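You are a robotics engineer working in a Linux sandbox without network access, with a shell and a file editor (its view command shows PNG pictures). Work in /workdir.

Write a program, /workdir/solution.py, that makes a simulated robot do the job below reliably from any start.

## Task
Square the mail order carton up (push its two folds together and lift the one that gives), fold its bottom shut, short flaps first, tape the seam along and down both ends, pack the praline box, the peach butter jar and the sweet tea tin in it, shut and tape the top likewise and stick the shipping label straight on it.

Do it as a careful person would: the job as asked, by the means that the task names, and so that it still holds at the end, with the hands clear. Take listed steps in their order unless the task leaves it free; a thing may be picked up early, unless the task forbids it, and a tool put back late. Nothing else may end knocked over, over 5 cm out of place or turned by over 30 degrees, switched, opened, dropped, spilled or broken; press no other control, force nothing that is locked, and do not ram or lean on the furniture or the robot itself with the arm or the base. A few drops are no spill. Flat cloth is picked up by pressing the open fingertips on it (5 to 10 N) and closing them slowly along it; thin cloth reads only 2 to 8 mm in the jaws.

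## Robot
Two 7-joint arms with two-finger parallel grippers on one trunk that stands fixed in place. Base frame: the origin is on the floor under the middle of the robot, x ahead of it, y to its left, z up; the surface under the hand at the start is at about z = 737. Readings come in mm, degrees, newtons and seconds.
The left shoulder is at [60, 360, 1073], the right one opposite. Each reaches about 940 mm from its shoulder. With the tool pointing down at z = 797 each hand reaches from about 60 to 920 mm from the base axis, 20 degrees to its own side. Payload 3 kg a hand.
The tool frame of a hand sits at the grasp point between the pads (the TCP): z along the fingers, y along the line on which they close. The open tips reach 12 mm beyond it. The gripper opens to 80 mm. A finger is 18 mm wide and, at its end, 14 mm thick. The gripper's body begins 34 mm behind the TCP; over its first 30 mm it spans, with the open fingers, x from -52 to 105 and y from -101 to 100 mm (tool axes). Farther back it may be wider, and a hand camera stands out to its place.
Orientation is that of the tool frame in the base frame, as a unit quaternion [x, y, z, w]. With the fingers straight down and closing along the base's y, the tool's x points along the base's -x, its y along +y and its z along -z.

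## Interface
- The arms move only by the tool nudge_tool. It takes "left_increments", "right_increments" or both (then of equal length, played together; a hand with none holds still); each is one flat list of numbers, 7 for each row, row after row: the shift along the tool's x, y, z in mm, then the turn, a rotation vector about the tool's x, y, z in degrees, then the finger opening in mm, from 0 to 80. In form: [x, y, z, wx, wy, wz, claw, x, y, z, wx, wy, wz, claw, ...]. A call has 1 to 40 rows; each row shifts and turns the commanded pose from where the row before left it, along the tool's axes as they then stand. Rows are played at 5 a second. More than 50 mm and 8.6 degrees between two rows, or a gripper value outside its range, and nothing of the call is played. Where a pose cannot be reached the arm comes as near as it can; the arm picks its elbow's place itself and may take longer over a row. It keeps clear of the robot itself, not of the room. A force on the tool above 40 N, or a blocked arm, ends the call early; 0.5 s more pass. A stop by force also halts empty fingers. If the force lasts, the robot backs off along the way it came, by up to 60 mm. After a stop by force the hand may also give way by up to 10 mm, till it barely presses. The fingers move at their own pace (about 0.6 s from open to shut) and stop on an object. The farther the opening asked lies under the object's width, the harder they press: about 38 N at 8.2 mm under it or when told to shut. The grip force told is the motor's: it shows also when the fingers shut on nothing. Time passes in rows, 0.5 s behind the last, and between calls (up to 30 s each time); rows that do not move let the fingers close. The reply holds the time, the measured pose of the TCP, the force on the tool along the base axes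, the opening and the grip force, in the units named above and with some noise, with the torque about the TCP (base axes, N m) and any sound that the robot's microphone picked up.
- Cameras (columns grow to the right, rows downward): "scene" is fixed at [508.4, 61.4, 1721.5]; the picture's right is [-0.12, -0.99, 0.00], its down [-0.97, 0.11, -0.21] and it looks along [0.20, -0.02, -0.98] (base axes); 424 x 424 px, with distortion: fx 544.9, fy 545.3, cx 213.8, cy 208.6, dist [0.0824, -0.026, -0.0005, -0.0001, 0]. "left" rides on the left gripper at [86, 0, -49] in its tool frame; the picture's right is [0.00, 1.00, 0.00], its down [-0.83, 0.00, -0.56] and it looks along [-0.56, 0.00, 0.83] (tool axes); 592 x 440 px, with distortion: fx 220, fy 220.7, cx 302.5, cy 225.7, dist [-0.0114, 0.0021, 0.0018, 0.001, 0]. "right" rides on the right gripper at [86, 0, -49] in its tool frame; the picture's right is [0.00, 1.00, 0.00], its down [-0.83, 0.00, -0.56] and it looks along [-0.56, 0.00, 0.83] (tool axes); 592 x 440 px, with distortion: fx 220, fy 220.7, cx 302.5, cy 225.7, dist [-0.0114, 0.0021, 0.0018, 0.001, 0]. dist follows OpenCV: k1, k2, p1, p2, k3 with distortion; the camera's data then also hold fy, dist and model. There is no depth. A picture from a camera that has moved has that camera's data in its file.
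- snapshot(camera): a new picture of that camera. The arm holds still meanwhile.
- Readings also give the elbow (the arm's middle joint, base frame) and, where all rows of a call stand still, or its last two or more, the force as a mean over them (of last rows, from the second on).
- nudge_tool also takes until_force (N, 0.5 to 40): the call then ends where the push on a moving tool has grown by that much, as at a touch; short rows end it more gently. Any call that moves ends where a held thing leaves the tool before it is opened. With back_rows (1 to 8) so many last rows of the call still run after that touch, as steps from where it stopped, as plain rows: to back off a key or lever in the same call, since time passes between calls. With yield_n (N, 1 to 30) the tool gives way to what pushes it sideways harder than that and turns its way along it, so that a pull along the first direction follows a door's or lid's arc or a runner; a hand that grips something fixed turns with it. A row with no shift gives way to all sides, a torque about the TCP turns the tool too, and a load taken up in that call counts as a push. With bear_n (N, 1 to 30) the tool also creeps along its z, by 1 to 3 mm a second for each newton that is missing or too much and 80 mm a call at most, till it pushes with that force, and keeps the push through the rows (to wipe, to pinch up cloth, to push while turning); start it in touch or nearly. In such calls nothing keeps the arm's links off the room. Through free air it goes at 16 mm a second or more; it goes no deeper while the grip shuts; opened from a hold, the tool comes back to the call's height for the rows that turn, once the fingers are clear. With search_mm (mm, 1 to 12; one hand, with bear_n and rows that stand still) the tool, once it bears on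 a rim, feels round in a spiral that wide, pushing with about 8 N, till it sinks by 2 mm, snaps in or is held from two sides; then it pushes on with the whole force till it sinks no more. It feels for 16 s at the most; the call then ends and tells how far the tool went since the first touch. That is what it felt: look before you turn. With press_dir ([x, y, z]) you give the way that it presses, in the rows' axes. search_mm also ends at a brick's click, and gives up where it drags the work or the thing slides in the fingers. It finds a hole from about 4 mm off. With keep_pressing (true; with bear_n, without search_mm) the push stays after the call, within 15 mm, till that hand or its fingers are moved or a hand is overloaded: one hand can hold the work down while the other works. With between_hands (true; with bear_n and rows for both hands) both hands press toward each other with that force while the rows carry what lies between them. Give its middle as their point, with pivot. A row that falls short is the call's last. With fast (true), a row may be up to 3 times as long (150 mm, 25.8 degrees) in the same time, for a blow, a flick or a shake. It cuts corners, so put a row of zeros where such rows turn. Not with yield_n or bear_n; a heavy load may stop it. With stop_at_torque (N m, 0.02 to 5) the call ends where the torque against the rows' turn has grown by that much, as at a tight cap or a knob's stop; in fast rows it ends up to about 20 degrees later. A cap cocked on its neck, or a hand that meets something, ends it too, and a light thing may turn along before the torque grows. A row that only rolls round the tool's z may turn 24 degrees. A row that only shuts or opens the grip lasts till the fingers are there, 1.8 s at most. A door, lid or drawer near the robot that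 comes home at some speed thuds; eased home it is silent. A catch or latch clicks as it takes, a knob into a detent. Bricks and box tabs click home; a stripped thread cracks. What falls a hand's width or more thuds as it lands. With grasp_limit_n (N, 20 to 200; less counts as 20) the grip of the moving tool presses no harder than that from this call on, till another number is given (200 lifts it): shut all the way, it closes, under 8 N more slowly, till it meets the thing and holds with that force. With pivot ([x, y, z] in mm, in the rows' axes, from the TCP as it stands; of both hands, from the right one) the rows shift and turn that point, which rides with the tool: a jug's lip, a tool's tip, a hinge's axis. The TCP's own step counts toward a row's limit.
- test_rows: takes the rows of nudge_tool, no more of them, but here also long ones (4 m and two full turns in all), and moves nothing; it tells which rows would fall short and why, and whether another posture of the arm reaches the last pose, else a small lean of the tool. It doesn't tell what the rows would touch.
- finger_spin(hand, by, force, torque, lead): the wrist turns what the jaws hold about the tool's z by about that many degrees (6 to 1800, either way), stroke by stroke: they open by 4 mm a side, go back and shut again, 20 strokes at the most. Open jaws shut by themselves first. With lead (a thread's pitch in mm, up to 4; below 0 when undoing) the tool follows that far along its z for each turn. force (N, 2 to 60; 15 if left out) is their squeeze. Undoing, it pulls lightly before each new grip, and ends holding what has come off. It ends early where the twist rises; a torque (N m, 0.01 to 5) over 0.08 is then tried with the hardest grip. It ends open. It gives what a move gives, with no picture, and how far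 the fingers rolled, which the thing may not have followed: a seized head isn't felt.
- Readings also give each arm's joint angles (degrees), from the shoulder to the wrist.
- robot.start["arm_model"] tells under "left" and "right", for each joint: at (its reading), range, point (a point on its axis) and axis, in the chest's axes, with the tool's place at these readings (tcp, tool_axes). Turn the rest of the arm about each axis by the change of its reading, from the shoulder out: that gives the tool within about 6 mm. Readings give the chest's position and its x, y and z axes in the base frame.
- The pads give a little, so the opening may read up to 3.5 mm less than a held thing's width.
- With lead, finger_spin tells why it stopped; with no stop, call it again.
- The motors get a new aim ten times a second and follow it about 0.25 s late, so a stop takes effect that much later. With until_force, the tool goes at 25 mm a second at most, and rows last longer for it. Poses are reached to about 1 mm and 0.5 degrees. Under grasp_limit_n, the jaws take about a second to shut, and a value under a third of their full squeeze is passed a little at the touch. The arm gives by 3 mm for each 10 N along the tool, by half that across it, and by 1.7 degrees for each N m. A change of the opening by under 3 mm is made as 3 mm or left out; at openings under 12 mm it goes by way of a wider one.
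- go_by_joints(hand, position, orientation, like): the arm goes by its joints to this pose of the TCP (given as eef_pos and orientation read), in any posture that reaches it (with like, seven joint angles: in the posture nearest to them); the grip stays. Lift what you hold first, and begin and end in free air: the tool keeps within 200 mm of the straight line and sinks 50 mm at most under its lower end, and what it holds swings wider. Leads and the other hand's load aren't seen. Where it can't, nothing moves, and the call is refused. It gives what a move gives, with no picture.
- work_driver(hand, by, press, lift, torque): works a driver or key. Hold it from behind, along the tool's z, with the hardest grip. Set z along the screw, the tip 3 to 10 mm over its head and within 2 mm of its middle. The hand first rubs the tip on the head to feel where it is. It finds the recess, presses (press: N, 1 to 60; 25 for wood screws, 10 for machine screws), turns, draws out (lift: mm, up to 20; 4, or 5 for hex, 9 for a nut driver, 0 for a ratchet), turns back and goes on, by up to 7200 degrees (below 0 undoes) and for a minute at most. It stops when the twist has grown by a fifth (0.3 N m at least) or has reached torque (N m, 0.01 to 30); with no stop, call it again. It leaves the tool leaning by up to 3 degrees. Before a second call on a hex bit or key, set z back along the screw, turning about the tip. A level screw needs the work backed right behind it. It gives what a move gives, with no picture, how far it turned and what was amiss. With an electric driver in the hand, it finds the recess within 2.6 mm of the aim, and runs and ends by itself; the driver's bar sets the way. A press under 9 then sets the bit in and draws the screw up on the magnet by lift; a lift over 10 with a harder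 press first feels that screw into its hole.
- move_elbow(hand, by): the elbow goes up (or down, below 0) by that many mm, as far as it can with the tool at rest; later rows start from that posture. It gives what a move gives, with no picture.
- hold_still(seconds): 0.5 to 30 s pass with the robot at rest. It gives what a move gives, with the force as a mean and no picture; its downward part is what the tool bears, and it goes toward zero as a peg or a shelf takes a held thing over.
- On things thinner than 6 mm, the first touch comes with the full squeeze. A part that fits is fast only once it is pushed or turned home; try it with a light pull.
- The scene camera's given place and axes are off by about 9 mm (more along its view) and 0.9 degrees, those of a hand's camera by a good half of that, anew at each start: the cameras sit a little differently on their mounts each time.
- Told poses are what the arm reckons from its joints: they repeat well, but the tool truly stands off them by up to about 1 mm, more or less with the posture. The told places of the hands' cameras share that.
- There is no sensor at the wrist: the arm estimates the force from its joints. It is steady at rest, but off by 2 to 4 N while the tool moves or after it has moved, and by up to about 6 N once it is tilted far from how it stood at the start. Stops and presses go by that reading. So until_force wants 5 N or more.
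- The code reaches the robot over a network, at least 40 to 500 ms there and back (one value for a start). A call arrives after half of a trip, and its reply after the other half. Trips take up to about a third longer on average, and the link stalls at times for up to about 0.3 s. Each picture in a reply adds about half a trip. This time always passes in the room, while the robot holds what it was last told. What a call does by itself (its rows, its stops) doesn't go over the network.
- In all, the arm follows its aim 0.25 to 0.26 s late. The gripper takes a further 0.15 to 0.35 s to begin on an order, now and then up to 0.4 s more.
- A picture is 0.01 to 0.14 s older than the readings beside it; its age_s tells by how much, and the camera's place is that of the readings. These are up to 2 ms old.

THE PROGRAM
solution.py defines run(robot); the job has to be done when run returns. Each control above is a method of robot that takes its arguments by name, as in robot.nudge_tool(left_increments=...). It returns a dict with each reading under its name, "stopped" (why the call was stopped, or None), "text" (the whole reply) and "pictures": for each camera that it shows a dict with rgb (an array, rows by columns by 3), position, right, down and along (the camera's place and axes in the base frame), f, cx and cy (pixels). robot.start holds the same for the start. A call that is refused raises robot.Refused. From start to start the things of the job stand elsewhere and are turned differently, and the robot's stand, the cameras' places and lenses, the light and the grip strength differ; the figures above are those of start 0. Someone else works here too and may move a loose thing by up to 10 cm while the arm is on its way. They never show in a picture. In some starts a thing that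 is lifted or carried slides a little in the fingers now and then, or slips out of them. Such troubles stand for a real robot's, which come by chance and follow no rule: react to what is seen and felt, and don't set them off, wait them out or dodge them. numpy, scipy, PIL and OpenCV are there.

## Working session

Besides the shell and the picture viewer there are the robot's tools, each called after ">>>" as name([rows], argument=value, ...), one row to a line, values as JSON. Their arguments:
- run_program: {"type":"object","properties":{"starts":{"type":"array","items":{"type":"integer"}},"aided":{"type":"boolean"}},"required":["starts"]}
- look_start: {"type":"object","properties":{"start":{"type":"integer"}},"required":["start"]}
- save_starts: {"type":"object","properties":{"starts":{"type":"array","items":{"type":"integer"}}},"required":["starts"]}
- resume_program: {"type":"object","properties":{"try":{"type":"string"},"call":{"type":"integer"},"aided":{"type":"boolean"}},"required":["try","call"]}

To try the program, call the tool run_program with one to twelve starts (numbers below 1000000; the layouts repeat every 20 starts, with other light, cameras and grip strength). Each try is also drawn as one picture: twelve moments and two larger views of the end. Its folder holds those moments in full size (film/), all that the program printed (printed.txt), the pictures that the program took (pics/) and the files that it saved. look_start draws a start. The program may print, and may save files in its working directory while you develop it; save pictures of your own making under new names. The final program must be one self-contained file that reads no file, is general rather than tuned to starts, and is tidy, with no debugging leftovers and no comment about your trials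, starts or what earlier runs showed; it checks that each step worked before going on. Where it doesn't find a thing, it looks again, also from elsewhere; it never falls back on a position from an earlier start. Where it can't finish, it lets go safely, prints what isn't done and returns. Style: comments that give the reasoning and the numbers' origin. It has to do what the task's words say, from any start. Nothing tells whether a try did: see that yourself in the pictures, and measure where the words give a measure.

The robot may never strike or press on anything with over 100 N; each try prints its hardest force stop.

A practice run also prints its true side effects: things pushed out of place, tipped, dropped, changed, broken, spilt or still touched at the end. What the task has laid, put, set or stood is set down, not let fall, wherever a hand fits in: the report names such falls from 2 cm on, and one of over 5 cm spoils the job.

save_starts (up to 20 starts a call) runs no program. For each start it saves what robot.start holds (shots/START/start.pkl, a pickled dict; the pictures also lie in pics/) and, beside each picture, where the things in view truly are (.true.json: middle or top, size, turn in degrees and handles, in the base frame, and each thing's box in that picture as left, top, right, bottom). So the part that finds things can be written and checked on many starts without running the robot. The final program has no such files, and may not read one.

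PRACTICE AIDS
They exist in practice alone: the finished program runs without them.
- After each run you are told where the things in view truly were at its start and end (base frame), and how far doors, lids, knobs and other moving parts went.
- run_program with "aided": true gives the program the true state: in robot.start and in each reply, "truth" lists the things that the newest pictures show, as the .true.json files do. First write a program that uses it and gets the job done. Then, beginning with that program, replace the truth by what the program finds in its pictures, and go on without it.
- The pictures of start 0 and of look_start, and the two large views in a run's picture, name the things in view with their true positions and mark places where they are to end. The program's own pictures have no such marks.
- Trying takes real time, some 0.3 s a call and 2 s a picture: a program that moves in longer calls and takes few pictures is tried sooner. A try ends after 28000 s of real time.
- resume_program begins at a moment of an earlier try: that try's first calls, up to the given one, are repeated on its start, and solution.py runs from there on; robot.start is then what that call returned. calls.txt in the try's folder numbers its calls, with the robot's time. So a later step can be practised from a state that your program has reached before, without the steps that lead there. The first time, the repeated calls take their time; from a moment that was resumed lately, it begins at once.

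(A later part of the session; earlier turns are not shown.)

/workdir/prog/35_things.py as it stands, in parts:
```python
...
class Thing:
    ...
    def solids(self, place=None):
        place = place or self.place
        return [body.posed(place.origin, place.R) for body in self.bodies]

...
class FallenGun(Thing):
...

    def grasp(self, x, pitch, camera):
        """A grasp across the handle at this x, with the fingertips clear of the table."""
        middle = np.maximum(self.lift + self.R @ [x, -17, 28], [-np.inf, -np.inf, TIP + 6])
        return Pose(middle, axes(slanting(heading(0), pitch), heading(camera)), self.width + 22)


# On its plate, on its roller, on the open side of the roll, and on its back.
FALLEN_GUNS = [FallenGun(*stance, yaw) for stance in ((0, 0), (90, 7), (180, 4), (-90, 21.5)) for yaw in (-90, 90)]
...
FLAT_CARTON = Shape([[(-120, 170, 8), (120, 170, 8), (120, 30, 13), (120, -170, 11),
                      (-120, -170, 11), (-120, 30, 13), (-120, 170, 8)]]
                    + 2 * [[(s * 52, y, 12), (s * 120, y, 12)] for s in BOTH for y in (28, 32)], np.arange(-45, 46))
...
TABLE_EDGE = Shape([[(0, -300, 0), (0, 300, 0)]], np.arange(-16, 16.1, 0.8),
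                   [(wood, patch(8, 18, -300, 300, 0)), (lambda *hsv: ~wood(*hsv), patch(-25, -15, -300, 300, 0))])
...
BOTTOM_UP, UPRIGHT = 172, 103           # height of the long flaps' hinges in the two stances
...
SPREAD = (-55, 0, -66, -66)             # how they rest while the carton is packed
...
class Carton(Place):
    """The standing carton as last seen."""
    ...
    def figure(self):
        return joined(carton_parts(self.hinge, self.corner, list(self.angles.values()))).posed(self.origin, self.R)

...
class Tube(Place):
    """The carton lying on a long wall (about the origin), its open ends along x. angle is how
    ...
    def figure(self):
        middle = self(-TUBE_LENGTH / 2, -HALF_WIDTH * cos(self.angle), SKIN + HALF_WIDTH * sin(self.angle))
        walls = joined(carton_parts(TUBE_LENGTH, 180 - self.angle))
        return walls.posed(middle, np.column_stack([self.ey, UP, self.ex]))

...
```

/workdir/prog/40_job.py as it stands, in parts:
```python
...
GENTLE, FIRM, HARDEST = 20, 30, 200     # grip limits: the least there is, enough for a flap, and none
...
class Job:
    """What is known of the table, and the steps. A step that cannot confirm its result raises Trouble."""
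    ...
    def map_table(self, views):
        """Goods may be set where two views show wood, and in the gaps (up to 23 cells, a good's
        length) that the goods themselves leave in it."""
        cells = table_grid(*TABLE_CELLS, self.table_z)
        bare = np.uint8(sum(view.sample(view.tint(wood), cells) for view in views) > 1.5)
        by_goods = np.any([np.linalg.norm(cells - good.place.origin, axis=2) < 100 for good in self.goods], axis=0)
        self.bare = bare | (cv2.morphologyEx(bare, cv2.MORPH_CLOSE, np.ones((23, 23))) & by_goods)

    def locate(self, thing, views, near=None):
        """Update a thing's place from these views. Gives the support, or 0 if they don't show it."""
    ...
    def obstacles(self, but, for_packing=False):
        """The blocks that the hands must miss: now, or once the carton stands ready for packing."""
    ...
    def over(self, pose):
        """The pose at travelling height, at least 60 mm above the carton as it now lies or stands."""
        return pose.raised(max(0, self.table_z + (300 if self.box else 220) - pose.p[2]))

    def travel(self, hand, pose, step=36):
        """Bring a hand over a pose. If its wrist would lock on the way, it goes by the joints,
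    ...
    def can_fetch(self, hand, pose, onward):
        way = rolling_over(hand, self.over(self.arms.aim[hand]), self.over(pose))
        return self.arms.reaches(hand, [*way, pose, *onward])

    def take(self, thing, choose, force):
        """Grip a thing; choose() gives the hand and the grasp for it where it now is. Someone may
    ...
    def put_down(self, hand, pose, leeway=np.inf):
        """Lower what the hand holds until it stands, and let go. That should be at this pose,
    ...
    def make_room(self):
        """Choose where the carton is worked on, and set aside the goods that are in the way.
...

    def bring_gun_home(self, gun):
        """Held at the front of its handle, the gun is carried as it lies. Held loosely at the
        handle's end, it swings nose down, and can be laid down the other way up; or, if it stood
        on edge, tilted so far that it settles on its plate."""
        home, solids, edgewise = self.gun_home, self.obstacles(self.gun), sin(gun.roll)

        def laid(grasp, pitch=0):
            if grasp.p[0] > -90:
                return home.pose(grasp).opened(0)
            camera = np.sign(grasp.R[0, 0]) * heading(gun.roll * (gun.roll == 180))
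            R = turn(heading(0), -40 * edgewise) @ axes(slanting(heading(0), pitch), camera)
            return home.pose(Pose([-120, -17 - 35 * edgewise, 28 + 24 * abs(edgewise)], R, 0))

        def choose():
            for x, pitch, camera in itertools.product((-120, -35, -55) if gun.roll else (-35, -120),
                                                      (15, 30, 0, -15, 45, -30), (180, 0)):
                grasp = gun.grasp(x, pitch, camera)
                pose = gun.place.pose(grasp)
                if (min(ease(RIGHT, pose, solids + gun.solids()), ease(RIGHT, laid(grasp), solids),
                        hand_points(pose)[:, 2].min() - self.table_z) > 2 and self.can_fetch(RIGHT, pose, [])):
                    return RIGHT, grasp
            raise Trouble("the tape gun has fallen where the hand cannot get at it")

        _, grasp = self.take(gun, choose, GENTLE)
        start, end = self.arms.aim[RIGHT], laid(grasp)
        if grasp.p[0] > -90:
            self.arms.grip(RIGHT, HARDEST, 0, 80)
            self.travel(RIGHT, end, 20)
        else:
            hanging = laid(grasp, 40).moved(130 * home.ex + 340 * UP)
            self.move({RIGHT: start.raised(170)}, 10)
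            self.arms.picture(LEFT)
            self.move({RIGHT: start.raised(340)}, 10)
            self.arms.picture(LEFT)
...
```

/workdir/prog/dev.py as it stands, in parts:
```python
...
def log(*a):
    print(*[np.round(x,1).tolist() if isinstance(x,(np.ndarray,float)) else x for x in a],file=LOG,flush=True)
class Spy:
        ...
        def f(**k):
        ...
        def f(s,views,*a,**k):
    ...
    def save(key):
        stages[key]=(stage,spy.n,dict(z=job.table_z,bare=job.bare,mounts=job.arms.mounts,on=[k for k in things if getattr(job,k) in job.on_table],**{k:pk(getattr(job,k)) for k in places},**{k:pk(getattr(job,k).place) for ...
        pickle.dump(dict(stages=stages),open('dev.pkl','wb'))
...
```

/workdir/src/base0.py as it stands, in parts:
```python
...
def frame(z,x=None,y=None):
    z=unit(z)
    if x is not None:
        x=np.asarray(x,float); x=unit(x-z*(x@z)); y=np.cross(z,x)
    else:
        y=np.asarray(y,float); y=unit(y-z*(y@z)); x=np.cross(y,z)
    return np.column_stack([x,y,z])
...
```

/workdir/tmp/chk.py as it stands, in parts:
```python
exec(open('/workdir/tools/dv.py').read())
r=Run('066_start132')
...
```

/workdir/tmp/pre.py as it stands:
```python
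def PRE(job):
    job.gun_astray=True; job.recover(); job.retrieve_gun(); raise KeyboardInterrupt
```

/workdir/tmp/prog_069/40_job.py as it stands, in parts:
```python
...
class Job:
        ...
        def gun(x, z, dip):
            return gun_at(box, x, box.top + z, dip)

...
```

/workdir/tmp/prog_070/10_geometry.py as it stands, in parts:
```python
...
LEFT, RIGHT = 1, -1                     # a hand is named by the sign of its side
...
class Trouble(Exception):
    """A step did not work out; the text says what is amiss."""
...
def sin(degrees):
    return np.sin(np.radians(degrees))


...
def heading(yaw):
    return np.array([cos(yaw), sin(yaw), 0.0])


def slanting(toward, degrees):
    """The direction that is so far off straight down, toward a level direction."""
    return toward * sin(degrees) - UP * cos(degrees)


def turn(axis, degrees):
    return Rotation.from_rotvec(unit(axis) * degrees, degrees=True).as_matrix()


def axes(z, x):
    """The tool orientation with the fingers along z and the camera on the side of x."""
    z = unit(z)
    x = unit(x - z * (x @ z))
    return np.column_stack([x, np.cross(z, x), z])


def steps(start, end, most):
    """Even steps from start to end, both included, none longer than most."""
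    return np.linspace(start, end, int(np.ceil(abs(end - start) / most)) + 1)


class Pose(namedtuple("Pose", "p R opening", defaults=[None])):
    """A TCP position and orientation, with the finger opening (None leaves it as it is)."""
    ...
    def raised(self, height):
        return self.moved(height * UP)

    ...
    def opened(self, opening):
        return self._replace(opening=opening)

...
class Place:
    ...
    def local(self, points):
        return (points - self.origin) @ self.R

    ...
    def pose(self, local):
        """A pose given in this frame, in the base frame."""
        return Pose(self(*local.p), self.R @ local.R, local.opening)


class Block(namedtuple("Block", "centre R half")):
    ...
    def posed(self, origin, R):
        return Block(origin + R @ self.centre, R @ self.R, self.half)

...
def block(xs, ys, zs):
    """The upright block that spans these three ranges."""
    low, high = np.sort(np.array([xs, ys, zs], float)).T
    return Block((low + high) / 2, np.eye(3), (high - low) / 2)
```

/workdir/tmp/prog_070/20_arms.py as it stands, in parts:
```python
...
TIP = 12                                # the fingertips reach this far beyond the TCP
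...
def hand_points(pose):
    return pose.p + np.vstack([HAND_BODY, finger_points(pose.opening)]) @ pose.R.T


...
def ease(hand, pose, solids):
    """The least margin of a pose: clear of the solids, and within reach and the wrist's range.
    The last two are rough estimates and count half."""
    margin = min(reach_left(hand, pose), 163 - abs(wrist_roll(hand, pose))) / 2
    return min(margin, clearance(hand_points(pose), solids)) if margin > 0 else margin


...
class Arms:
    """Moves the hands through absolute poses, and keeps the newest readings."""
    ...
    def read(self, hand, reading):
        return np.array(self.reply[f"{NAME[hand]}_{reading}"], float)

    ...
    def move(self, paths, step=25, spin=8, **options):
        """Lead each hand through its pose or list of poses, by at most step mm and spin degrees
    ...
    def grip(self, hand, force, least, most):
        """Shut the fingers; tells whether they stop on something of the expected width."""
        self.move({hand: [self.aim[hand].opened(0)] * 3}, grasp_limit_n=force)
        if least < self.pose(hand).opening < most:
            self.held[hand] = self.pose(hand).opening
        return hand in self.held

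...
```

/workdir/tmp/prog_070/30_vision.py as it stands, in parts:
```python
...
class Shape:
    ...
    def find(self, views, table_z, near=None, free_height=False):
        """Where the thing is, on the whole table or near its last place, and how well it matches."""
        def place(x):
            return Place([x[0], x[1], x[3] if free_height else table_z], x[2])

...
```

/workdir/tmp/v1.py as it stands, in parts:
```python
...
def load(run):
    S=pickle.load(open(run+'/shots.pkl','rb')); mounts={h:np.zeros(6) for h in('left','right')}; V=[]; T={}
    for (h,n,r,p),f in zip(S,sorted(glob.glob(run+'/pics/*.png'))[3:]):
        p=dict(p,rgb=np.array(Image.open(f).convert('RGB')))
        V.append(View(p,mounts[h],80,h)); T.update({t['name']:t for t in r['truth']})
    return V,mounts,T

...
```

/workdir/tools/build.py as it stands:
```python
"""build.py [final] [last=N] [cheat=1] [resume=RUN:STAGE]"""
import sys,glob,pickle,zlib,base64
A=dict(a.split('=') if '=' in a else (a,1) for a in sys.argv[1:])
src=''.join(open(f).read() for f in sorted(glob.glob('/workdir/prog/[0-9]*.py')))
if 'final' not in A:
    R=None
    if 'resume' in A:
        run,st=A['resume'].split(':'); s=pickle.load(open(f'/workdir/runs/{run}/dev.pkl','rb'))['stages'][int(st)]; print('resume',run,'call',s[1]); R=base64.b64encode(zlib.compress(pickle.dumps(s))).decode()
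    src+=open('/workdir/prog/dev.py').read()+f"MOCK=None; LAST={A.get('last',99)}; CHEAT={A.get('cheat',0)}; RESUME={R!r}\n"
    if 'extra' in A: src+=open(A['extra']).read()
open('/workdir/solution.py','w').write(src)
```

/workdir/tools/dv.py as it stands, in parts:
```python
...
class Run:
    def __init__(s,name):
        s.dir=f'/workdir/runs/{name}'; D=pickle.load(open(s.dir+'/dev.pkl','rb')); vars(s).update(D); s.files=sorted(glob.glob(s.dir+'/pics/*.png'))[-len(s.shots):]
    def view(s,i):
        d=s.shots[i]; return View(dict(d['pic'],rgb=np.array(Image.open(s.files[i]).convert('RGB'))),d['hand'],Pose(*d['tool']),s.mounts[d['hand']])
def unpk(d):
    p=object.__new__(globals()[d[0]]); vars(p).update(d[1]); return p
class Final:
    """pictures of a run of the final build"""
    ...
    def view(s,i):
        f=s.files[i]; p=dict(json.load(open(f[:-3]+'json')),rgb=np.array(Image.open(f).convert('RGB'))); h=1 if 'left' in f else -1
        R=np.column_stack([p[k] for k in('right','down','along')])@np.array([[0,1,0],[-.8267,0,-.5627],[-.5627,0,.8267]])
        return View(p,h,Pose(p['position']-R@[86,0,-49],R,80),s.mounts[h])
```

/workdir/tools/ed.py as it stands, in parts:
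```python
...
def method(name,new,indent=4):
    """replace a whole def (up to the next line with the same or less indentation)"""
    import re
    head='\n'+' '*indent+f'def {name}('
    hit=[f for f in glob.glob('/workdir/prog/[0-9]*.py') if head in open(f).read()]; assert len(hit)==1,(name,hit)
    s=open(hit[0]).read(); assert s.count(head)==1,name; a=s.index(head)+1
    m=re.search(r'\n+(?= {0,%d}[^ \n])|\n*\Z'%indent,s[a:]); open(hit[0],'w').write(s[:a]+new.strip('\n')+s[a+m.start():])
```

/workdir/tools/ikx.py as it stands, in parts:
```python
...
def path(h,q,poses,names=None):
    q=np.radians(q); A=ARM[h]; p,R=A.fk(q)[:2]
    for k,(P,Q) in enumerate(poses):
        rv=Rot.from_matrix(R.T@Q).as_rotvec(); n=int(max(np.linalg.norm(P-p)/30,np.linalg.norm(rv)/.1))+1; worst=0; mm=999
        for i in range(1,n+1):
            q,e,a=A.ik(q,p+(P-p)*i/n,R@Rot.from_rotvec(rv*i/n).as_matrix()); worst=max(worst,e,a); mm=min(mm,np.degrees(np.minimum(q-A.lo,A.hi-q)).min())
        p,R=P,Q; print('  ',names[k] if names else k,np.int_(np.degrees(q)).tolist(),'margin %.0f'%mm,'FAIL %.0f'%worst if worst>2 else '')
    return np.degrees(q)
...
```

```bash
cd /workdir && grep -vE "^#" runs/073_start200/log.txt | cut -c1-200 | tail -14
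```

```text
== STAGE 8 tape call 204
  FIT Carton [0, 1] [646.1, -6.3, 747.1] -7.8 s0.30 c90 [5, 18, 52, 51] err[-1.4, -2.0] -0.2 w90 b[87 87 52 52] t[0 ? 1 1] in[644, -8, 913] y-8 1.0s
  FIT praline [2, 3] [663.1, 278.3, 747.1] 173.0 s0.37 err[0.1, 0.3] 1.0 tilt0 0.2s
  FIT jar [2, 3] [583.6, -421.8, 747.1] -0.9 s0.72 err[0.4, -1.2] 17.9 tilt0 0.0s
  FIT tin [2, 3] [700.7, 350.3, 747.1] 85.0 s0.39 err[-0.3, -0.3] -1.0 tilt0 0.1s
  FIT shape [4, 5, 6] [745.0, -593.1, 747.1] -81.4 s0.18  1.3s
  FIT shape [4, 5, 6] [722.8, -440.8, 747.1] 76.9 s0.15  1.3s
  FIT shape [4, 5, 6] [745.7, -598.4, 747.1] -88.9 s0.23  1.4s
  FIT shape [4, 5, 6] [680.1, -440.8, 747.1] 96.3 s0.26  1.4s
  FIT shape [4, 5, 6] [709.7, -598.2, 747.1] -84.9 s0.26  1.4s
  FIT shape [4, 5, 6] [728.6, -428.0, 747.1] 95.0 s0.49  1.3s
  FIT shape [4, 5, 6] [690.5, -617.7, 747.1] -86.8 s0.20  1.4s
  FIT shape [4, 5, 6] [728.3, -421.3, 747.1] 97.5 s0.23  1.3s
== FAILED Trouble('the tape gun has fallen where the hand cannot get at it') ['PRE:2359', 'retrieve_gun:1838', 'bring_gun_home:1866', 'take:1260', 'choose:1864']
```

```bash
cd /workdir && export OMP_NUM_THREADS=1 && cat > tmp/e.py <<'E'
import sys; sys.path.insert(0,'tools'); from ed import *
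sub('ease(RIGHT, laid(grasp), solids),','ease(RIGHT, laid(grasp).raised(60), solids),')
sub('''        start, end = self.arms.aim[RIGHT], laid(grasp)
''','''        start = self.arms.aim[RIGHT]
        end = next(pose for pose in map(laid(grasp).raised, steps(0, 60, 4)) if ease(RIGHT, pose, solids) > 2)
''')
E
python tmp/e.py; python tools/build.py resume=072_start200:108 extra=tmp/pre.py
```

```text
resume 072_start200 call 204
```

>>> resume_program(try="072_start200", call=204, aided=true)

```text
start 200: the program ran to its end; ended at 515 s after 66 calls; force stops 0; side effects: none; picture: runs/074_start200/film.png
truly, at the start (base frame, mm): praline box middle [664.0, 274.0, 767.0], turned -36.0 degrees; mail order carton inside top [691.0, 16.0, 821.0], turned -108.0 degrees; peach butter jar middle [596.0, -358.0, 780.0], turned -73.0 degrees; sweet tea tin middle [669.0, 162.0, 781.0], turned 84.0 degrees; shipping label middle [783.0, 249.0, 822.0], turned -105.0 degrees; mail order carton back bottom flap middle [609.0, -105.0, 758.0], turned to 0.0 degrees (shut 90.0, open 0.0); mail order carton right bottom flap middle [604.0, -135.0, 751.0], turned to -0.0 degrees (shut 90.0, open 0.0); mail order carton back wall middle [691.0, -131.0, 758.0], turned to 178.0 degrees (shut 90.0, open 0.0); mail order carton front bottom flap middle [651.0, 28.0, 749.0], turned to 0.0 degrees (shut 90.0, open 0.0); mail order carton left bottom flap middle [664.0, 56.0, 755.0], turned to 0.0 degrees (shut 90.0, open 0.0); mail order carton back top flap middle [774.0, -157.0, 758.0], turned to 0.0 degrees (shut 90.0, open 0.0); mail order carton left wall middle [743.0, 31.0, 755.0], turned to 2.0 degrees (shut 90.0, open 0.0); mail order carton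 front top flap middle [816.0, -24.0, 749.0], turned to 0.0 degrees (shut 90.0, open 0.0); mail order carton left top flap middle [821.0, 6.0, 755.0], turned to 0.0 degrees (shut 90.0, open 0.0); red tape gun middle [757.0, -391.0, 776.0], turned 30.0 degrees
truly, at the end (base frame, mm): mail order carton middle [635.0, -78.0, 869.0], turned -8.0 degrees; praline box middle [663.0, 278.0, 767.0], turned -6.0 degrees; mail order carton inside top [644.0, -7.0, 913.0], turned -8.0 degrees; peach butter jar middle [584.0, -423.0, 780.0], turned -73.0 degrees; sweet tea tin middle [701.0, 350.0, 781.0], turned 84.0 degrees; shipping label middle [783.0, 249.0, 822.0], turned -105.0 degrees; red tape gun middle [765.0, -384.0, 776.0], turned 31.0 degrees; mail order carton back bottom flap middle [651.0, 36.0, 941.0], turned to 51.7 degrees (shut 90.0, open 0.0); mail order carton back wall middle [654.0, 64.0, 869.0], turned to 90.2 degrees (shut 90.0, open 0.0); mail order carton left bottom flap middle [579.0, 2.0, 917.0], turned to 87.0 degrees (shut 90.0, open 0.0); label feeder middle [813.0, 241.0, 785.0], turned -105.0 degrees; mail order carton right bottom flap middle [710.0, -16.0, 917.0], turned to 87.0 degrees (shut 90.0, open 0.0); mail order carton left wall middle [544.0, 6.0, 869.0], turned to 89.8 degrees (shut 90.0, open 0.0); mail order carton front bottom flap middle [639.0, -51.0, 941.0], turned to 51.8 degrees (shut 90.0, open 0.0); mail order carton back top flap middle [654.0, 63.0, 782.0], turned to 1.4 degrees (shut 90.0, open 0.0); mail order carton right wall middle [746.0, -21.0, 869.0], turned to 89.8 degrees (shut 90.0, open 0.0)
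truly, parts that move: mail order carton back bottom flap turns from 90 (shut) to 0 (open) degrees: 0 at the start, 0 to 90.3 on the way, 51.7 at the end; mail order carton right bottom flap turns from 90 (shut) to 0 (open) degrees: -0 at the start, -0 to 90 on the way, 87 at the end; mail order carton back wall turns from 90 (shut) to 0 (open) degrees: 178 at the start, 90.2 to 178 on the way, 90.2 at the end; mail order carton front bottom flap turns from 90 (shut) to 0 (open) degrees: 0 at the start, 0 to 90.3 on the way, 51.8 at the end; mail order carton left bottom flap turns from 90 (shut) to 0 (open) degrees: 0 at the start, 0 to 90 on the way, 87 at the end; mail order carton back top flap turns from 90 (shut) to 0 (open) degrees: 0 at the start, 0 to 3.1 on the way, 1.4 at the end; mail order carton left wall turns from 90 (shut) to 0 (open) degrees: 2 at the start, 2 to 89.8 on the way, 89.8 at the end; mail order carton front top flap turns from 90 (shut) to 0 (open) degrees: 0 at the start, 0 to 1.2 on the way, 0.5 at the end
```

```bash
cd /workdir && d=$(ls -d runs/*_start200 | tail -1); sed -n '/FIT shape/,$p' $d/log.txt | sed -E 's/ l\[[^ ]* / /; s/w(90|\?) b\[.*t\[[^]]*\]( in\[[^]]*\] y-?[0-9]+)?//' | grep -v "s0.[012]" | cut -c1-170 | head -70
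```

```text
  FIT shape [4, 5, 6] [728.7, -428.0, 747.1] 95.0 s0.49  1.3s
#234 travel:1249 nu t455 r[1,1,-1]F[0,2,0]w44  G[729,-427,774] 96 176 
#235 take:1264 nu t458 r[1,1,-1]F[0,0,-1]w44  G[729,-427,774] 96 176 
#236 take:1265 ho t459 r[1,1,-1]F[0,0,-1]w44  G[729,-427,774] 96 176 
  FIT shape [7] [728.8, -429.4, 747.1] 95.2 s0.62  0.5s
#238 take:1264 nu t461 r[0,0,1]F[0,1,0]w44  G[729,-427,774] 96 176 
#239 take:1265 ho t462 r[0,0,0]F[1,1,0]w44  G[729,-427,774] 96 176 
  FIT shape [8] [728.3, -429.6, 747.1] 95.5 s0.62  0.5s
#241 take:1270 nu t465 r[0,0,0]F[-1,1,1]w44  G[729,-427,774] 96 176 
#242 take:1271 nu t468 r[0,0,0]F[-1,1,1]w22  G[729,-427,775] 95 176 
#243 bring_gun_home:1874 nu t472 r[0,0,1]F[-1,1,-3]w22  G[730,-453,858] 96 142 
!! 243 bring_gun_home:1874 red tape gun moved [1.0, -26.0, 84.0] tilt 142
#245 bring_gun_home:1876 nu t476 r[0,0,1]F[0,1,-4]w22  G[737,-515,982] 96 107 
!! 245 bring_gun_home:1876 red tape gun moved [7.0, -62.0, 124.0] tilt 107
#247 bring_gun_home:1878 nu t478 r[0,0,1]F[0,0,-5]w22  G[673,-436,999] 96 106 
!! 247 bring_gun_home:1878 red tape gun moved [-64.0, 79.0, 17.0] tilt 106
#249 travel:1249 nu t483 r[1,0,2]F[0,-1,-5]w22  G[654,-451,996] -153 91 
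!! 249 travel:1249 red tape gun moved [-19.0, -15.0, -3.0] tilt 91
#250 bring_gun_home:1880 nu t485 r[1,1,0]F[-1,1,-5]w22  G[797,-366,986] 30 76 
!! 250 bring_gun_home:1880 red tape gun moved [143.0, 85.0, -10.0] tilt 76
#252 bring_gun_home:1883 nu t488 r[0,1,5]F[0,0,2]w22  G[809,-365,895] 25 70 
!! 252 bring_gun_home:1883 red tape gun moved [12.0, 1.0, -91.0] tilt 70
#254 bring_gun_home:1883 nu t494 r[0,1,1]F[-1,1,0]w22  G[718,-413,862] 30 39 
!! 254 bring_gun_home:1883 red tape gun moved [-91.0, -48.0, -33.0] tilt 39
#256 bring_gun_home:1883 nu t497 r[-1,1,1]F[0,-1,-1]w22  G[764,-385,787] 30 4 
!! 256 bring_gun_home:1883 red tape gun moved [46.0, 28.0, -75.0] tilt 4
#258 put_down:1284 nu t499 r[0,1,1]F[-1,0,3]w22  G[766,-385,776] 30 0 
!! 258 put_down:1284 red tape gun moved [2.0, 0.0, -11.0] tilt 0
#259 put_down:1287 nu t501 r[0,1,2]F[0,0,1]w36  G[765,-384,776] 31 0 
#260 put_down:1289 nu t502 r[0,1,1]F[1,1,-1]w36  G[765,-384,776] 31 0 
#261 bring_gun_home:1886 nu t505 r[0,1,1]F[0,0,-1]w80  G[765,-384,776] 31 0 
#262 seek:1120 nu t508 r[0,1,1]F[0,0,0]w80  G[765,-384,776] 31 0 
#263 seek:1120 ho t509 r[0,1,1]F[0,0,0]w80  G[765,-384,776] 31 0 
#265 seek:1120 nu t510 r[0,0,0]F[-1,1,0]w80  G[765,-384,776] 31 0 
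#266 seek:1120 ho t512 r[1,0,0]F[-1,1,0]w80  G[765,-384,776] 31 0 
#268 seek:1120 nu t513 r[1,0,1]F[0,0,0]w80  G[765,-384,776] 31 0 
#269 seek:1120 ho t514 r[0,0,1]F[0,0,0]w80  G[765,-384,776] 31 0 
  FIT shape [15, 16, 17] [763.6, -383.3, 747.1] 30.7 s0.59  1.3s
== FAILED KeyboardInterrupt() ['PRE:2360']
```

```bash
cd /workdir && export OMP_NUM_THREADS=1 && cat > tools/mkstate.py <<'E'
"""mkstate.py RUN STAGE CALL : make a dev.pkl for a run of the final build"""
exec(open('/workdir/tools/dv.py').read())
r=Final(sys.argv[1]); stage,call=map(int,sys.argv[2:4]); V=[r.view(i) for i in sorted(r.files)[:10]]
Arms.__init__=lambda s,r:None; j=Job(None); j.table_z=r.z; j.flat=FLAT_CARTON.find(V,r.z)[0]; j.edge=TABLE_EDGE.find(V,r.z)[0]
for t in j.on_table: j.locate(t,V)
j.map_table(V); j.clear_spot=lambda:0; j.make_room(); j.gun_home=j.gun.place if stage>=8 else None
if stage>5: j.box=Carton(j.spot,BOTTOM_UP if stage<10 else UPRIGHT,SPREAD if stage==12 else (87,87,50,50))
j.tube=Tube(j.spot,90) if stage>2 else None
pk=lambda p:None if p is None else (type(p).__name__,dict(vars(p)))
things=('praline','jar','tin','gun','label'); places=('flat','edge','spot','tube','box','gun_home')
st=dict(z=r.z,bare=j.bare,mounts=r.mounts,on=sys.argv[4].split(',') if sys.argv[4:] else list(things) if stage<13 else ['gun','label'],**{k:pk(getattr(j,k)) for k in places},**{k:pk(getattr(j,k).place) for k in things})
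pickle.dump(dict(stages={100+stage:(stage,call,st)}),open(r.dir+'/dev.pkl','wb'))
E
sed -n '235,238p' runs/071_start211/calls.txt | cut -c1-150; sed -n '429,431p' runs/071_start212/calls.txt | cut -c1-150; grep -n "held thing" runs/071_start21[12]/calls.txt | cut -c1-200; grep -n "class Tube" -A8 prog/35_things.py
```

```text
235 494.0 s nudge_tool
236 500.4 s nudge_tool
237 502.1 s nudge_tool
238 504.1 s nudge_tool
429 892.5 s nudge_tool
430 894.6 s nudge_tool
431 896.4 s nudge_tool
285:class Tube(Place):
286-    """The carton lying on a long wall (about the origin), its open ends along x. angle is how
287-    far its short walls have risen: they lean to the right below 90."""
288-
289-    def __init__(self, place, angle):
290-        super().__init__(place.origin, place.yaw)
291-        self.angle = angle
292-
293-    def figure(self):
```

```bash
cd /workdir && export OMP_NUM_THREADS=1 && python tools/mkstate.py 071_start211 8 236 && python tools/mkstate.py 071_start212 15 430 && python tools/build.py resume=071_start211:108 extra=tmp/pre.py; cat > tools/gl.sh <<'E'
d=$(ls -d /workdir/runs/*_start$1 | tail -1); sed -n '/FIT shape/,$p' $d/log.txt | sed -E 's/ l\[[^ ]* / /; s/w(90|\?) b\[.*t\[[^]]*\]( in\[[^]]*\] y-?[0-9]+)?//' | grep -vE "s0.[012]|gun moved|seek:| ho t" | cut -c1-${3:-170} | head -${2:-50}
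E
```

```text
resume 071_start211 call 236
```

>>> resume_program(try="071_start211", call=236, aided=true)

```text
start 211: the program ran to its end; ended at 586 s after 53 calls; force stops 0; side effects: none; picture: runs/075_start211/film.png
truly, at the start (base frame, mm): mail order carton middle [681.0, 27.0, 745.0], turned -93.0 degrees; praline box middle [756.0, 266.0, 764.0], turned 66.0 degrees; mail order carton inside top [636.0, 30.0, 817.0], turned -93.0 degrees; peach butter jar middle [665.0, -250.0, 777.0], turned -52.0 degrees; sweet tea tin middle [643.0, 231.0, 777.0], turned 11.0 degrees; shipping label middle [870.0, 201.0, 819.0], turned -121.0 degrees; mail order carton back bottom flap middle [586.0, -107.0, 754.0], turned to 0.0 degrees (shut 90.0, open 0.0); mail order carton back wall middle [673.0, -112.0, 754.0], turned to 178.0 degrees (shut 90.0, open 0.0); mail order carton front bottom flap middle [595.0, 32.0, 745.0], turned to 0.0 degrees (shut 90.0, open 0.0); mail order carton back top flap middle [759.0, -117.0, 754.0], turned to 0.0 degrees (shut 90.0, open 0.0); mail order carton left bottom flap middle [600.0, 62.0, 752.0], turned to 0.0 degrees (shut 90.0, open 0.0); mail order carton left wall middle [683.0, 57.0, 752.0], turned to 2.0 degrees (shut 90.0, open 0.0); mail order carton front top flap middle [767.0, 22.0, 745.0], turned to 0.0 degrees (shut 90.0, open 0.0); mail order carton left top flap middle [765.0, 52.0, 752.0], turned to 0.0 degrees (shut 90.0, open 0.0); red tape gun middle [760.0, -377.0, 773.0], turned 7.0 degrees; label feeder middle [897.0, 185.0, 781.0], turned -121.0 degrees
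truly, at the end (base frame, mm): mail order carton middle [651.0, -84.0, 865.0], turned -4.0 degrees; praline box middle [758.0, 276.0, 764.0], turned 66.0 degrees; mail order carton inside top [656.0, -13.0, 910.0], turned -4.0 degrees; peach butter jar middle [566.0, -457.0, 777.0], turned -52.0 degrees; sweet tea tin middle [652.0, 273.0, 777.0], turned 11.0 degrees; shipping label middle [870.0, 201.0, 819.0], turned -121.0 degrees; mail order carton front top flap middle [651.0, -84.0, 779.0], turned to 1.2 degrees (shut 90.0, open 0.0); red tape gun middle [796.0, -136.0, 793.0], turned 22.0 degrees; mail order carton right top flap middle [758.0, -20.0, 783.0], turned to -0.0 degrees (shut 90.0, open 0.0); mail order carton right wall middle [758.0, -20.0, 865.0], turned to 89.8 degrees (shut 90.0, open 0.0); mail order carton front bottom flap middle [653.0, -57.0, 938.0], turned to 51.8 degrees (shut 90.0, open 0.0); mail order carton right bottom flap middle [722.0, -17.0, 914.0], turned to 86.9 degrees (shut 90.0, open 0.0); mail order carton left top flap middle [555.0, -6.0, 783.0], turned to 0.4 degrees (shut 90.0, open 0.0); mail order carton left wall middle [554.0, -6.0, 865.0], turned to 89.8 degrees (shut 90.0, open 0.0); mail order carton left bottom flap middle [590.0, -8.0, 914.0], turned to 86.9 degrees (shut 90.0, open 0.0); mail order carton back top flap middle [661.0, 58.0, 779.0], turned to 1.3 degrees (shut 90.0, open 0.0)
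truly, parts that move: mail order carton back bottom flap turns from 90 (shut) to 0 (open) degrees: 0 at the start, -1.5 to 90.3 on the way, 51.6 at the end; mail order carton back wall turns from 90 (shut) to 0 (open) degrees: 178 at the start, 45.4 to 178 on the way, 90.2 at the end; mail order carton front bottom flap turns from 90 (shut) to 0 (open) degrees: 0 at the start, -0.9 to 90.3 on the way, 51.8 at the end; mail order carton back top flap turns from 90 (shut) to 0 (open) degrees: 0 at the start, 0 to 3 on the way, 1.3 at the end; mail order carton left bottom flap turns from 90 (shut) to 0 (open) degrees: 0 at the start, 0 to 101.4 on the way, 86.9 at the end; mail order carton left wall turns from 90 (shut) to 0 (open) degrees: 2 at the start, 2 to 134.6 on the way, 89.8 at the end; mail order carton front top flap turns from 90 (shut) to 0 (open) degrees: 0 at the start, -0.1 to 1.8 on the way, 1.2 at the end; mail order carton left top flap turns from 90 (shut) to 0 (open) degrees: 0 at the start, 0 to 0.4 on the way, 0.4 at the end
```

```bash
cd /workdir && bash tools/gl.sh 211
```

```text
  FIT shape [10, 11, 12] [784.1, -111.4, 744.5] 21.9 s0.35  1.6s
  FIT shape [10, 11, 12] [806.7, -163.5, 744.5] 22.1 s0.53  1.6s
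#282 travel:1249 nu t576 r[-1,1,0]F[0,-1,1]w56  G[796,-136,793] 22 90 
#283 take:1264 nu t578 r[-1,1,1]F[2,-2,1]w56  G[796,-136,793] 22 90 
  FIT shape [13] [808.6, -162.1, 744.5] 21.7 s0.53  0.6s
#286 take:1264 nu t582 r[0,0,-1]F[0,-2,0]w56  G[796,-136,793] 22 90 
  FIT shape [14] [806.3, -162.7, 744.5] 22.2 s0.46  0.6s
#289 take:1270 nu t586 r[0,0,20]F[1,-2,-1]w56  G[796,-136,793] 22 90 {'right hand out of reach, app': 'row 4 (row 4: joint 6 at its end (1 is at the shoulder); short by 4
== FAILED Unreachable('the right hand cannot get there') ['PRE:2360', 'retrieve_gun:1838', 'bring_gun_home:1866', 'take:1270', 'move:343']
```

```bash
cd /workdir && export OMP_NUM_THREADS=1 && cat > tmp/t.py <<'E'
exec(open('tools/dv.py').read())
r=Run('075_start211'); 
for n,w,name,rep in r.hist[-9:]:
    if name=='nudge_tool': print(n,w,rep['right_eef_pos'],Rotation.from_quat(rep['right_orientation']).as_matrix().T.round(2).tolist(),rep['right_joint angles'])
    if name=='test_rows': print(n,rep['text'][:200])
st=Run.__new__(Run); st=pickle.load(open('runs/071_start211/dev.pkl','rb'))['stages'][108][2]
box=unpk([f for f in r.fits if f['kind']=='Carton'][-1]['got']); print(box.origin,box.yaw,box.angles)
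g=FALLEN_GUNS[6]; g.place=unpk(r.fits[-1]['got'])
pts=box.local(box.figure().points); sol=[block(*zip(pts.min(0),pts.max(0))).posed(box.origin,box.R)]
for x in (-120,-35,-55):
  for cam in (180,0):
    print(x,cam,[(p,round(ease(RIGHT,g.place.pose(g.grasp(x,p,cam)),sol)),round(ease(RIGHT,g.place.pose(g.grasp(x,p,cam)),g.solids()))) for p in (45,30,15,0,-15,-30)])
E
python tmp/t.py
```

```text
281 every row is in reach
282 travel:1249 [686.1, -181.3, 1044.4] [[0.65, 0.27, 0.71], [0.38, -0.93, 0.0], [0.65, 0.26, -0.71]] [-21.6, 11.9, 35.9, 130.3, -12.5, -4.4, -178.7]
283 take:1264 [686.3, -181.1, 886.0] [[0.66, 0.27, 0.71], [0.38, -0.93, -0.0], [0.65, 0.27, -0.71]] [3.9, 31.4, 10.0, 128.7, -7.6, -24.2, -183.6]
286 take:1264 [688.6, -180.0, 799.3] [[0.66, 0.27, 0.71], [0.38, -0.93, 0.0], [0.65, 0.27, -0.71]] [7.6, 44.8, 6.2, 122.6, -7.6, -31.6, -183.8]
289 take:1270 [687.0, -181.5, 784.7] [[0.66, 0.27, 0.71], [0.38, -0.93, 0.0], [0.65, 0.27, -0.71]] [2.3, 47.7, 13.0, 121.9, -1.5, -32.7, -193.2]
[654.9 -13.4 744.5] -3.735635314317699 {'near': np.float64(12.464822912561555), 'far': np.float64(84.39038078692607), 1: np.float64(51.94014898531816), -1: np.float64(52.011613085073684)}
-120 180 [(45, 5, 58), (30, 1, 53), (15, -6, 35), (0, -12, 19), (-15, -24, 9), (-30, -32, 2)]
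-120 0 [(45, 5, 15), (30, 1, 15), (15, -6, 3), (0, -12, -15), (-15, -24, -28), (-30, -32, -27)]
-35 180 [(45, -29, 0), (30, -33, 0), (15, -33, 0), (0, -33, -4), (-15, -33, -20), (-30, -21, -21)]
-35 0 [(45, -29, 0), (30, -33, 0), (15, -33, 0), (0, -33, -21), (-15, -33, -28), (-30, -21, -21)]
-55 180 [(45, -21, 4), (30, -26, 7), (15, -32, 5), (0, -32, -2), (-15, -33, -20), (-30, -12, -12)]
-55 0 [(45, -21, 4), (30, -26, 7), (15, -32, 3), (0, -32, -27), (-15, -33, -28), (-30, -12, -12)]
```

```bash
cd /workdir && export OMP_NUM_THREADS=1 && cat > tmp/e.py <<'E'
import sys; sys.path.insert(0,'tools'); from ed import *
s=open('prog/35_things.py').read()
a=s.index('    def grasp(self, x, pitch, camera):'); b=s.index('# On its plate, on its roller')
s=s[:a]+'''    def handlings(self):
        """Pairs of a grasp and the way on which the gun is then laid down, in its place's frame.

        Held at the front of its handle, it is carried as it lies. Held loosely at the handle's
        end, it swings nose down (270 mm long), and is drawn back and down onto its nose: the
        other way up if it was upside down. If it stood on edge, it is then leant by 40 degrees,
        which is all that the palm allows, and settles on its plate."""
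        def hand(point, pitch, lean, camera):
            return Pose(np.array(point), turn(heading(0), lean) @ axes(slanting(heading(0), pitch), heading(camera)))

        edgewise, flip = round(sin(self.roll)), 180 * (self.roll == 180)
        for x, lean, pitch, camera in itertools.product((-120, -35, -55) if self.roll else (-35, -120),
                                                        (0, 12, -12), (15, 30, 0), (180, 0)):
            middle = self.lift + self.R @ [x, -17, 28]
            grasp = hand(middle, pitch, lean, camera).opened(self.width + 20)
            higher = max(0, 3 - hand_points(grasp)[:, 2].min())         # keeps the hand off the table
            way = [hand(middle, pitch, 0, camera).raised(higher)]
            if x == -120:
                y = -17 - 35 * edgewise
                way = [hand([x, y, 370], 15, 0, camera + flip), hand([x + 130, y, 370], 40, 0, camera + flip),
                       hand([x + 130, y, 272], 40, 0, camera + flip), hand([x - 30, y, 200], 30, 0, camera + flip),
                       hand([x - 10, y, 52 if edgewise else 28], 0, -40 * edgewise, camera + flip)]
            if higher < TIP:
                yield grasp.raised(higher), way


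'''+s[b:]
open('prog/35_things.py','w').write(s)
method('bring_gun_home','''    def bring_gun_home(self, gun):
        solids, way = self.obstacles(self.gun), []

        def choose():
            for grasp, laying in gun.handlings():
                start, way[:] = gun.place.pose(grasp), map(self.gun_home.pose, laying)
                # If a good stands under the palm, the handle's end is let go that much higher.
                ends = [end for end in map(way.pop().raised, steps(0, 60, 4)) if ease(RIGHT, end, solids) > 2]
                if ends and ease(RIGHT, start, solids + gun.solids()) > 2 and self.can_fetch(RIGHT, start, []):
                    way.append(ends[0])
                    return RIGHT, grasp
            raise Trouble("the tape gun has fallen where the hand cannot get at it")

        self.take(gun, choose, GENTLE)
        if len(way) == 1:
            self.arms.grip(RIGHT, HARDEST, 0, 80)
        lifted = self.arms.aim[RIGHT].raised(340)
        self.move({RIGHT: lifted}, 10)
        self.move({RIGHT: lifted._replace(p=self.over(way[0]).p)}, 20)      # away from the carton before it turns
        self.travel(RIGHT, way[0], 20)
        self.move({RIGHT: [*way[:-1], way[-1].raised(20)]}, 10, 5)
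        self.put_down(RIGHT, way[-1])
        self.move({RIGHT: self.over(way[0]).opened(80)})
''')
E
python tmp/e.py; python tools/build.py resume=071_start211:108 extra=tmp/pre.py
```

```text
resume 071_start211 call 236
```

>>> resume_program(try="071_start211", call=236, aided=true)

```text
start 211: the program ran to its end; ended at 586 s after 52 calls; force stops 0; side effects: none; picture: runs/076_start211/film.png
truly, at the start (base frame, mm): mail order carton middle [681.0, 27.0, 745.0], turned -93.0 degrees; praline box middle [756.0, 266.0, 764.0], turned 66.0 degrees; mail order carton inside top [636.0, 30.0, 817.0], turned -93.0 degrees; peach butter jar middle [665.0, -250.0, 777.0], turned -52.0 degrees; sweet tea tin middle [643.0, 231.0, 777.0], turned 11.0 degrees; shipping label middle [870.0, 201.0, 819.0], turned -121.0 degrees; mail order carton back bottom flap middle [586.0, -107.0, 754.0], turned to 0.0 degrees (shut 90.0, open 0.0); mail order carton back wall middle [673.0, -112.0, 754.0], turned to 178.0 degrees (shut 90.0, open 0.0); mail order carton front bottom flap middle [595.0, 32.0, 745.0], turned to 0.0 degrees (shut 90.0, open 0.0); mail order carton back top flap middle [759.0, -117.0, 754.0], turned to 0.0 degrees (shut 90.0, open 0.0); mail order carton left bottom flap middle [600.0, 62.0, 752.0], turned to 0.0 degrees (shut 90.0, open 0.0); mail order carton left wall middle [683.0, 57.0, 752.0], turned to 2.0 degrees (shut 90.0, open 0.0); mail order carton front top flap middle [767.0, 22.0, 745.0], turned to 0.0 degrees (shut 90.0, open 0.0); mail order carton left top flap middle [765.0, 52.0, 752.0], turned to 0.0 degrees (shut 90.0, open 0.0); red tape gun middle [760.0, -377.0, 773.0], turned 7.0 degrees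; label feeder middle [897.0, 185.0, 781.0], turned -121.0 degrees
truly, at the end (base frame, mm): mail order carton middle [646.0, -81.0, 865.0], turned -5.0 degrees; praline box middle [758.0, 276.0, 764.0], turned 66.0 degrees; mail order carton inside top [652.0, -10.0, 910.0], turned -5.0 degrees; peach butter jar middle [566.0, -457.0, 777.0], turned -52.0 degrees; sweet tea tin middle [652.0, 273.0, 777.0], turned 11.0 degrees; shipping label middle [870.0, 201.0, 819.0], turned -121.0 degrees; mail order carton back bottom flap middle [655.0, 34.0, 938.0], turned to 51.6 degrees (shut 90.0, open 0.0); mail order carton back wall middle [658.0, 62.0, 865.0], turned to 90.1 degrees (shut 90.0, open 0.0); mail order carton left bottom flap middle [586.0, -4.0, 914.0], turned to 86.9 degrees (shut 90.0, open 0.0); mail order carton back top flap middle [657.0, 61.0, 779.0], turned to 1.4 degrees (shut 90.0, open 0.0); mail order carton right bottom flap middle [718.0, -15.0, 914.0], turned to 86.9 degrees (shut 90.0, open 0.0); label feeder middle [897.0, 185.0, 781.0], turned -121.0 degrees; mail order carton left wall middle [550.0, -2.0, 865.0], turned to 89.9 degrees (shut 90.0, open 0.0); mail order carton front bottom flap middle [648.0, -53.0, 938.0], turned to 51.7 degrees (shut 90.0, open 0.0); mail order carton right wall middle [753.0, -18.0, 865.0], turned to 89.9 degrees (shut 90.0, open 0.0); mail order carton left top flap middle [551.0, -2.0, 783.0], turned to 0.4 degrees (shut 90.0, open 0.0)
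truly, parts that move: mail order carton back bottom flap turns from 90 (shut) to 0 (open) degrees: 0 at the start, 0 to 90.3 on the way, 51.6 at the end; mail order carton back wall turns from 90 (shut) to 0 (open) degrees: 178 at the start, 90.1 to 178 on the way, 90.1 at the end; mail order carton front bottom flap turns from 90 (shut) to 0 (open) degrees: 0 at the start, 0 to 90.3 on the way, 51.7 at the end; mail order carton back top flap turns from 90 (shut) to 0 (open) degrees: 0 at the start, 0 to 2.8 on the way, 1.4 at the end; mail order carton left bottom flap turns from 90 (shut) to 0 (open) degrees: 0 at the start, 0 to 90 on the way, 86.9 at the end; mail order carton left wall turns from 90 (shut) to 0 (open) degrees: 2 at the start, 2 to 89.9 on the way, 89.9 at the end; mail order carton front top flap turns from 90 (shut) to 0 (open) degrees: 0 at the start, 0 to 0.5 on the way, 0.5 at the end; mail order carton left top flap turns from 90 (shut) to 0 (open) degrees: 0 at the start, 0 to 0.4 on the way, 0.4 at the end
```

```bash
cd /workdir && bash tools/gl.sh 211
```

```text
(no output)
```

```bash
cd /workdir && sed -E 's/w(90|\?) b\[.*t\[[^]]*\]//' runs/076_start211/log.txt | grep -vE " ho t" | cut -c1-170 | tail -38; head -5 runs/076_start211/calls.txt; cat runs/076_start211/printed.txt
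```

```text
#244 travel:1269 nu t521 l[0,0,-7]F[1,2,0]w80 r[2,-1,-1]F[-1,-1,-1]w80  in[652,-10,910] y-5 
#245 see_box:1162 nu t522 l[1,0,-8]F[1,2,-2]w80 r[1,0,-2]F[1,0,-1]w80  in[652,-10,910] y-5 
  FIT Carton [0, 1] [653.1, -10.7, 744.5] -4.6 s0.38 c90 [14, 86, 52, 52] err[-1.1, 0.6] -0.4  in[652, -10, 910] y-5 1.2s
#249 check_room:1349 nu t528 l[0,0,0]F[0,0,1]w80 r[1,0,0]F[0,-1,-1]w80  in[652,-10,910] y-5 
  FIT praline [2, 3] [757.9, 275.6, 744.5] 66.2 s0.74 err[0.4, 0.1] -0.2 tilt0 0.2s
  FIT jar [2, 3] [746.8, -241.0, 744.5] -1.1 s0.23 err[-176.8, -219.3] 39.1 tilt0 0.0s
#253 seek:1140 nu t532 l[0,0,0]F[1,0,0]w80 r[-1,-1,1]F[0,-2,-1]w80  in[652,-10,910] y-5 
#256 seek:1140 nu t535 l[0,0,0]F[1,0,-2]w80 r[0,0,-1]F[0,-1,-1]w80  in[652,-10,910] y-5 
#259 seek:1140 nu t538 l[0,0,0]F[0,1,0]w80 r[0,1,1]F[-1,0,-1]w80  in[652,-10,910] y-5 
  FIT jar [4, 5, 6] [566.3, -457.8, 744.5] 3.5 s0.72 err[-0.3, 0.8] 34.5 tilt0 0.3s
  FIT tin [2, 3] [649.6, 272.8, 744.5] 14.3 s0.27 err[2.3, -0.4] -3.3 tilt0 0.1s
#262 seek:1140 nu t542 l[1,0,-1]F[2,1,0]w80 r[0,0,0]F[-1,0,-1]w80  in[652,-10,910] y-5 
#265 seek:1140 nu t546 l[0,0,1]F[1,2,-1]w80 r[0,0,0]F[0,-1,0]w80  in[652,-10,910] y-5 
#268 seek:1140 nu t550 l[0,1,0]F[2,0,-1]w80 r[0,0,0]F[-1,-1,-1]w80  in[652,-10,910] y-5 
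  FIT tin [7, 8, 9] [652.1, 272.0, 744.5] 10.0 s0.59 err[0.1, 1.0] 1.0 tilt0 0.9s
#271 seek:1140 nu t555 l[0,0,0]F[3,1,0]w80 r[0,1,1]F[-1,-2,-1]w80  in[652,-10,910] y-5 
#274 seek:1140 nu t558 l[0,0,0]F[2,1,0]w80 r[1,-1,-1]F[0,-1,0]w80  in[652,-10,910] y-5 
#277 seek:1140 nu t562 l[0,0,0]F[2,2,0]w80 r[0,-1,0]F[-1,-1,-2]w80  in[652,-10,910] y-5 
  FIT shape [10, 11, 12] [1069.6, -56.3, 744.5] 37.7 s0.17  1.4s
  FIT shape [10, 11, 12] [930.5, -195.9, 744.5] 213.8 s0.15  1.3s
  FIT shape [10, 11, 12] [1081.8, -22.5, 744.5] 44.4 s0.14  1.3s
  FIT shape [10, 11, 12] [1004.9, -178.9, 744.5] 230.6 s0.10  1.3s
  FIT shape [10, 11, 12] [738.9, -140.5, 744.5] -4.0 s0.04  1.4s
  FIT shape [10, 11, 12] [952.4, -128.4, 744.5] 208.2 s0.14  1.4s
  FIT shape [10, 11, 12] [1099.8, -74.1, 744.5] 44.5 s0.17  1.4s
  FIT shape [10, 11, 12] [932.5, -147.7, 744.5] 221.9 s0.08  1.3s
#280 seek:1140 nu t577 l[0,0,0]F[1,1,0]w80 r[0,1,0]F[0,-1,-2]w80  in[652,-10,910] y-5 
#283 seek:1140 nu t581 l[0,0,0]F[1,1,-1]w80 r[0,0,0]F[-1,-1,0]w80  in[652,-10,910] y-5 
#286 seek:1140 nu t584 l[0,0,1]F[1,-1,-1]w80 r[1,0,1]F[-1,-1,0]w80  in[652,-10,910] y-5 
  FIT shape [13, 14, 15] [761.3, -109.2, 744.5] -3.9 s0.09  1.3s
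  FIT shape [13, 14, 15] [566.7, -131.7, 744.5] 177.0 s0.07  1.3s
  FIT shape [13, 14, 15] [540.3, -70.9, 744.5] 83.5 s0.10  1.3s
  FIT shape [13, 14, 15] [578.8, -246.4, 744.5] 265.7 s0.12  1.3s
  FIT shape [13, 14, 15] [736.6, -139.5, 744.5] -5.5 s0.04  1.3s
  FIT shape [13, 14, 15] [583.1, -94.8, 744.5] 179.3 s0.07  1.3s
  FIT shape [13, 14, 15] [1093.9, -373.3, 744.5] -16.3 s0.07  1.4s
  FIT shape [13, 14, 15] [1002.2, -135.6, 744.5] 215.5 s0.16  1.3s
== FAILED Trouble('the tape gun cannot be found') ['PRE:2359', 'retrieve_gun:1856', 'seek:1144']
1 1.9 s nudge_tool
2 3.1 s hold_still
3 3.4 s snapshot
4 3.9 s snapshot
5 6.0 s nudge_tool
```

```bash
cd /workdir && python - <<'E'
from PIL import Image; import glob
F=sorted(glob.glob('runs/076_start211/film/*')); print([f.split('/')[-1] for f in F])
ims=[Image.open(f).convert('RGB') for f in (F[0],F[-1])]; ims=[i.resize((600,int(600*i.height/i.width))) for i in ims]
W=Image.new('RGB',(1200,max(i.height for i in ims))); [W.paste(i,(600*k,0)) for k,i in enumerate(ims)]; W.save('tmp/a.png')
E
```

```text
['00_494s.png', '01_494s.png', '02_521s.png', '03_521s.png', '04_521s.png', '05_550s.png', '06_550s.png', '07_579s.png', '08_579s.png', '09_579s.png', '10_586s.png', '11_586s.png']
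```

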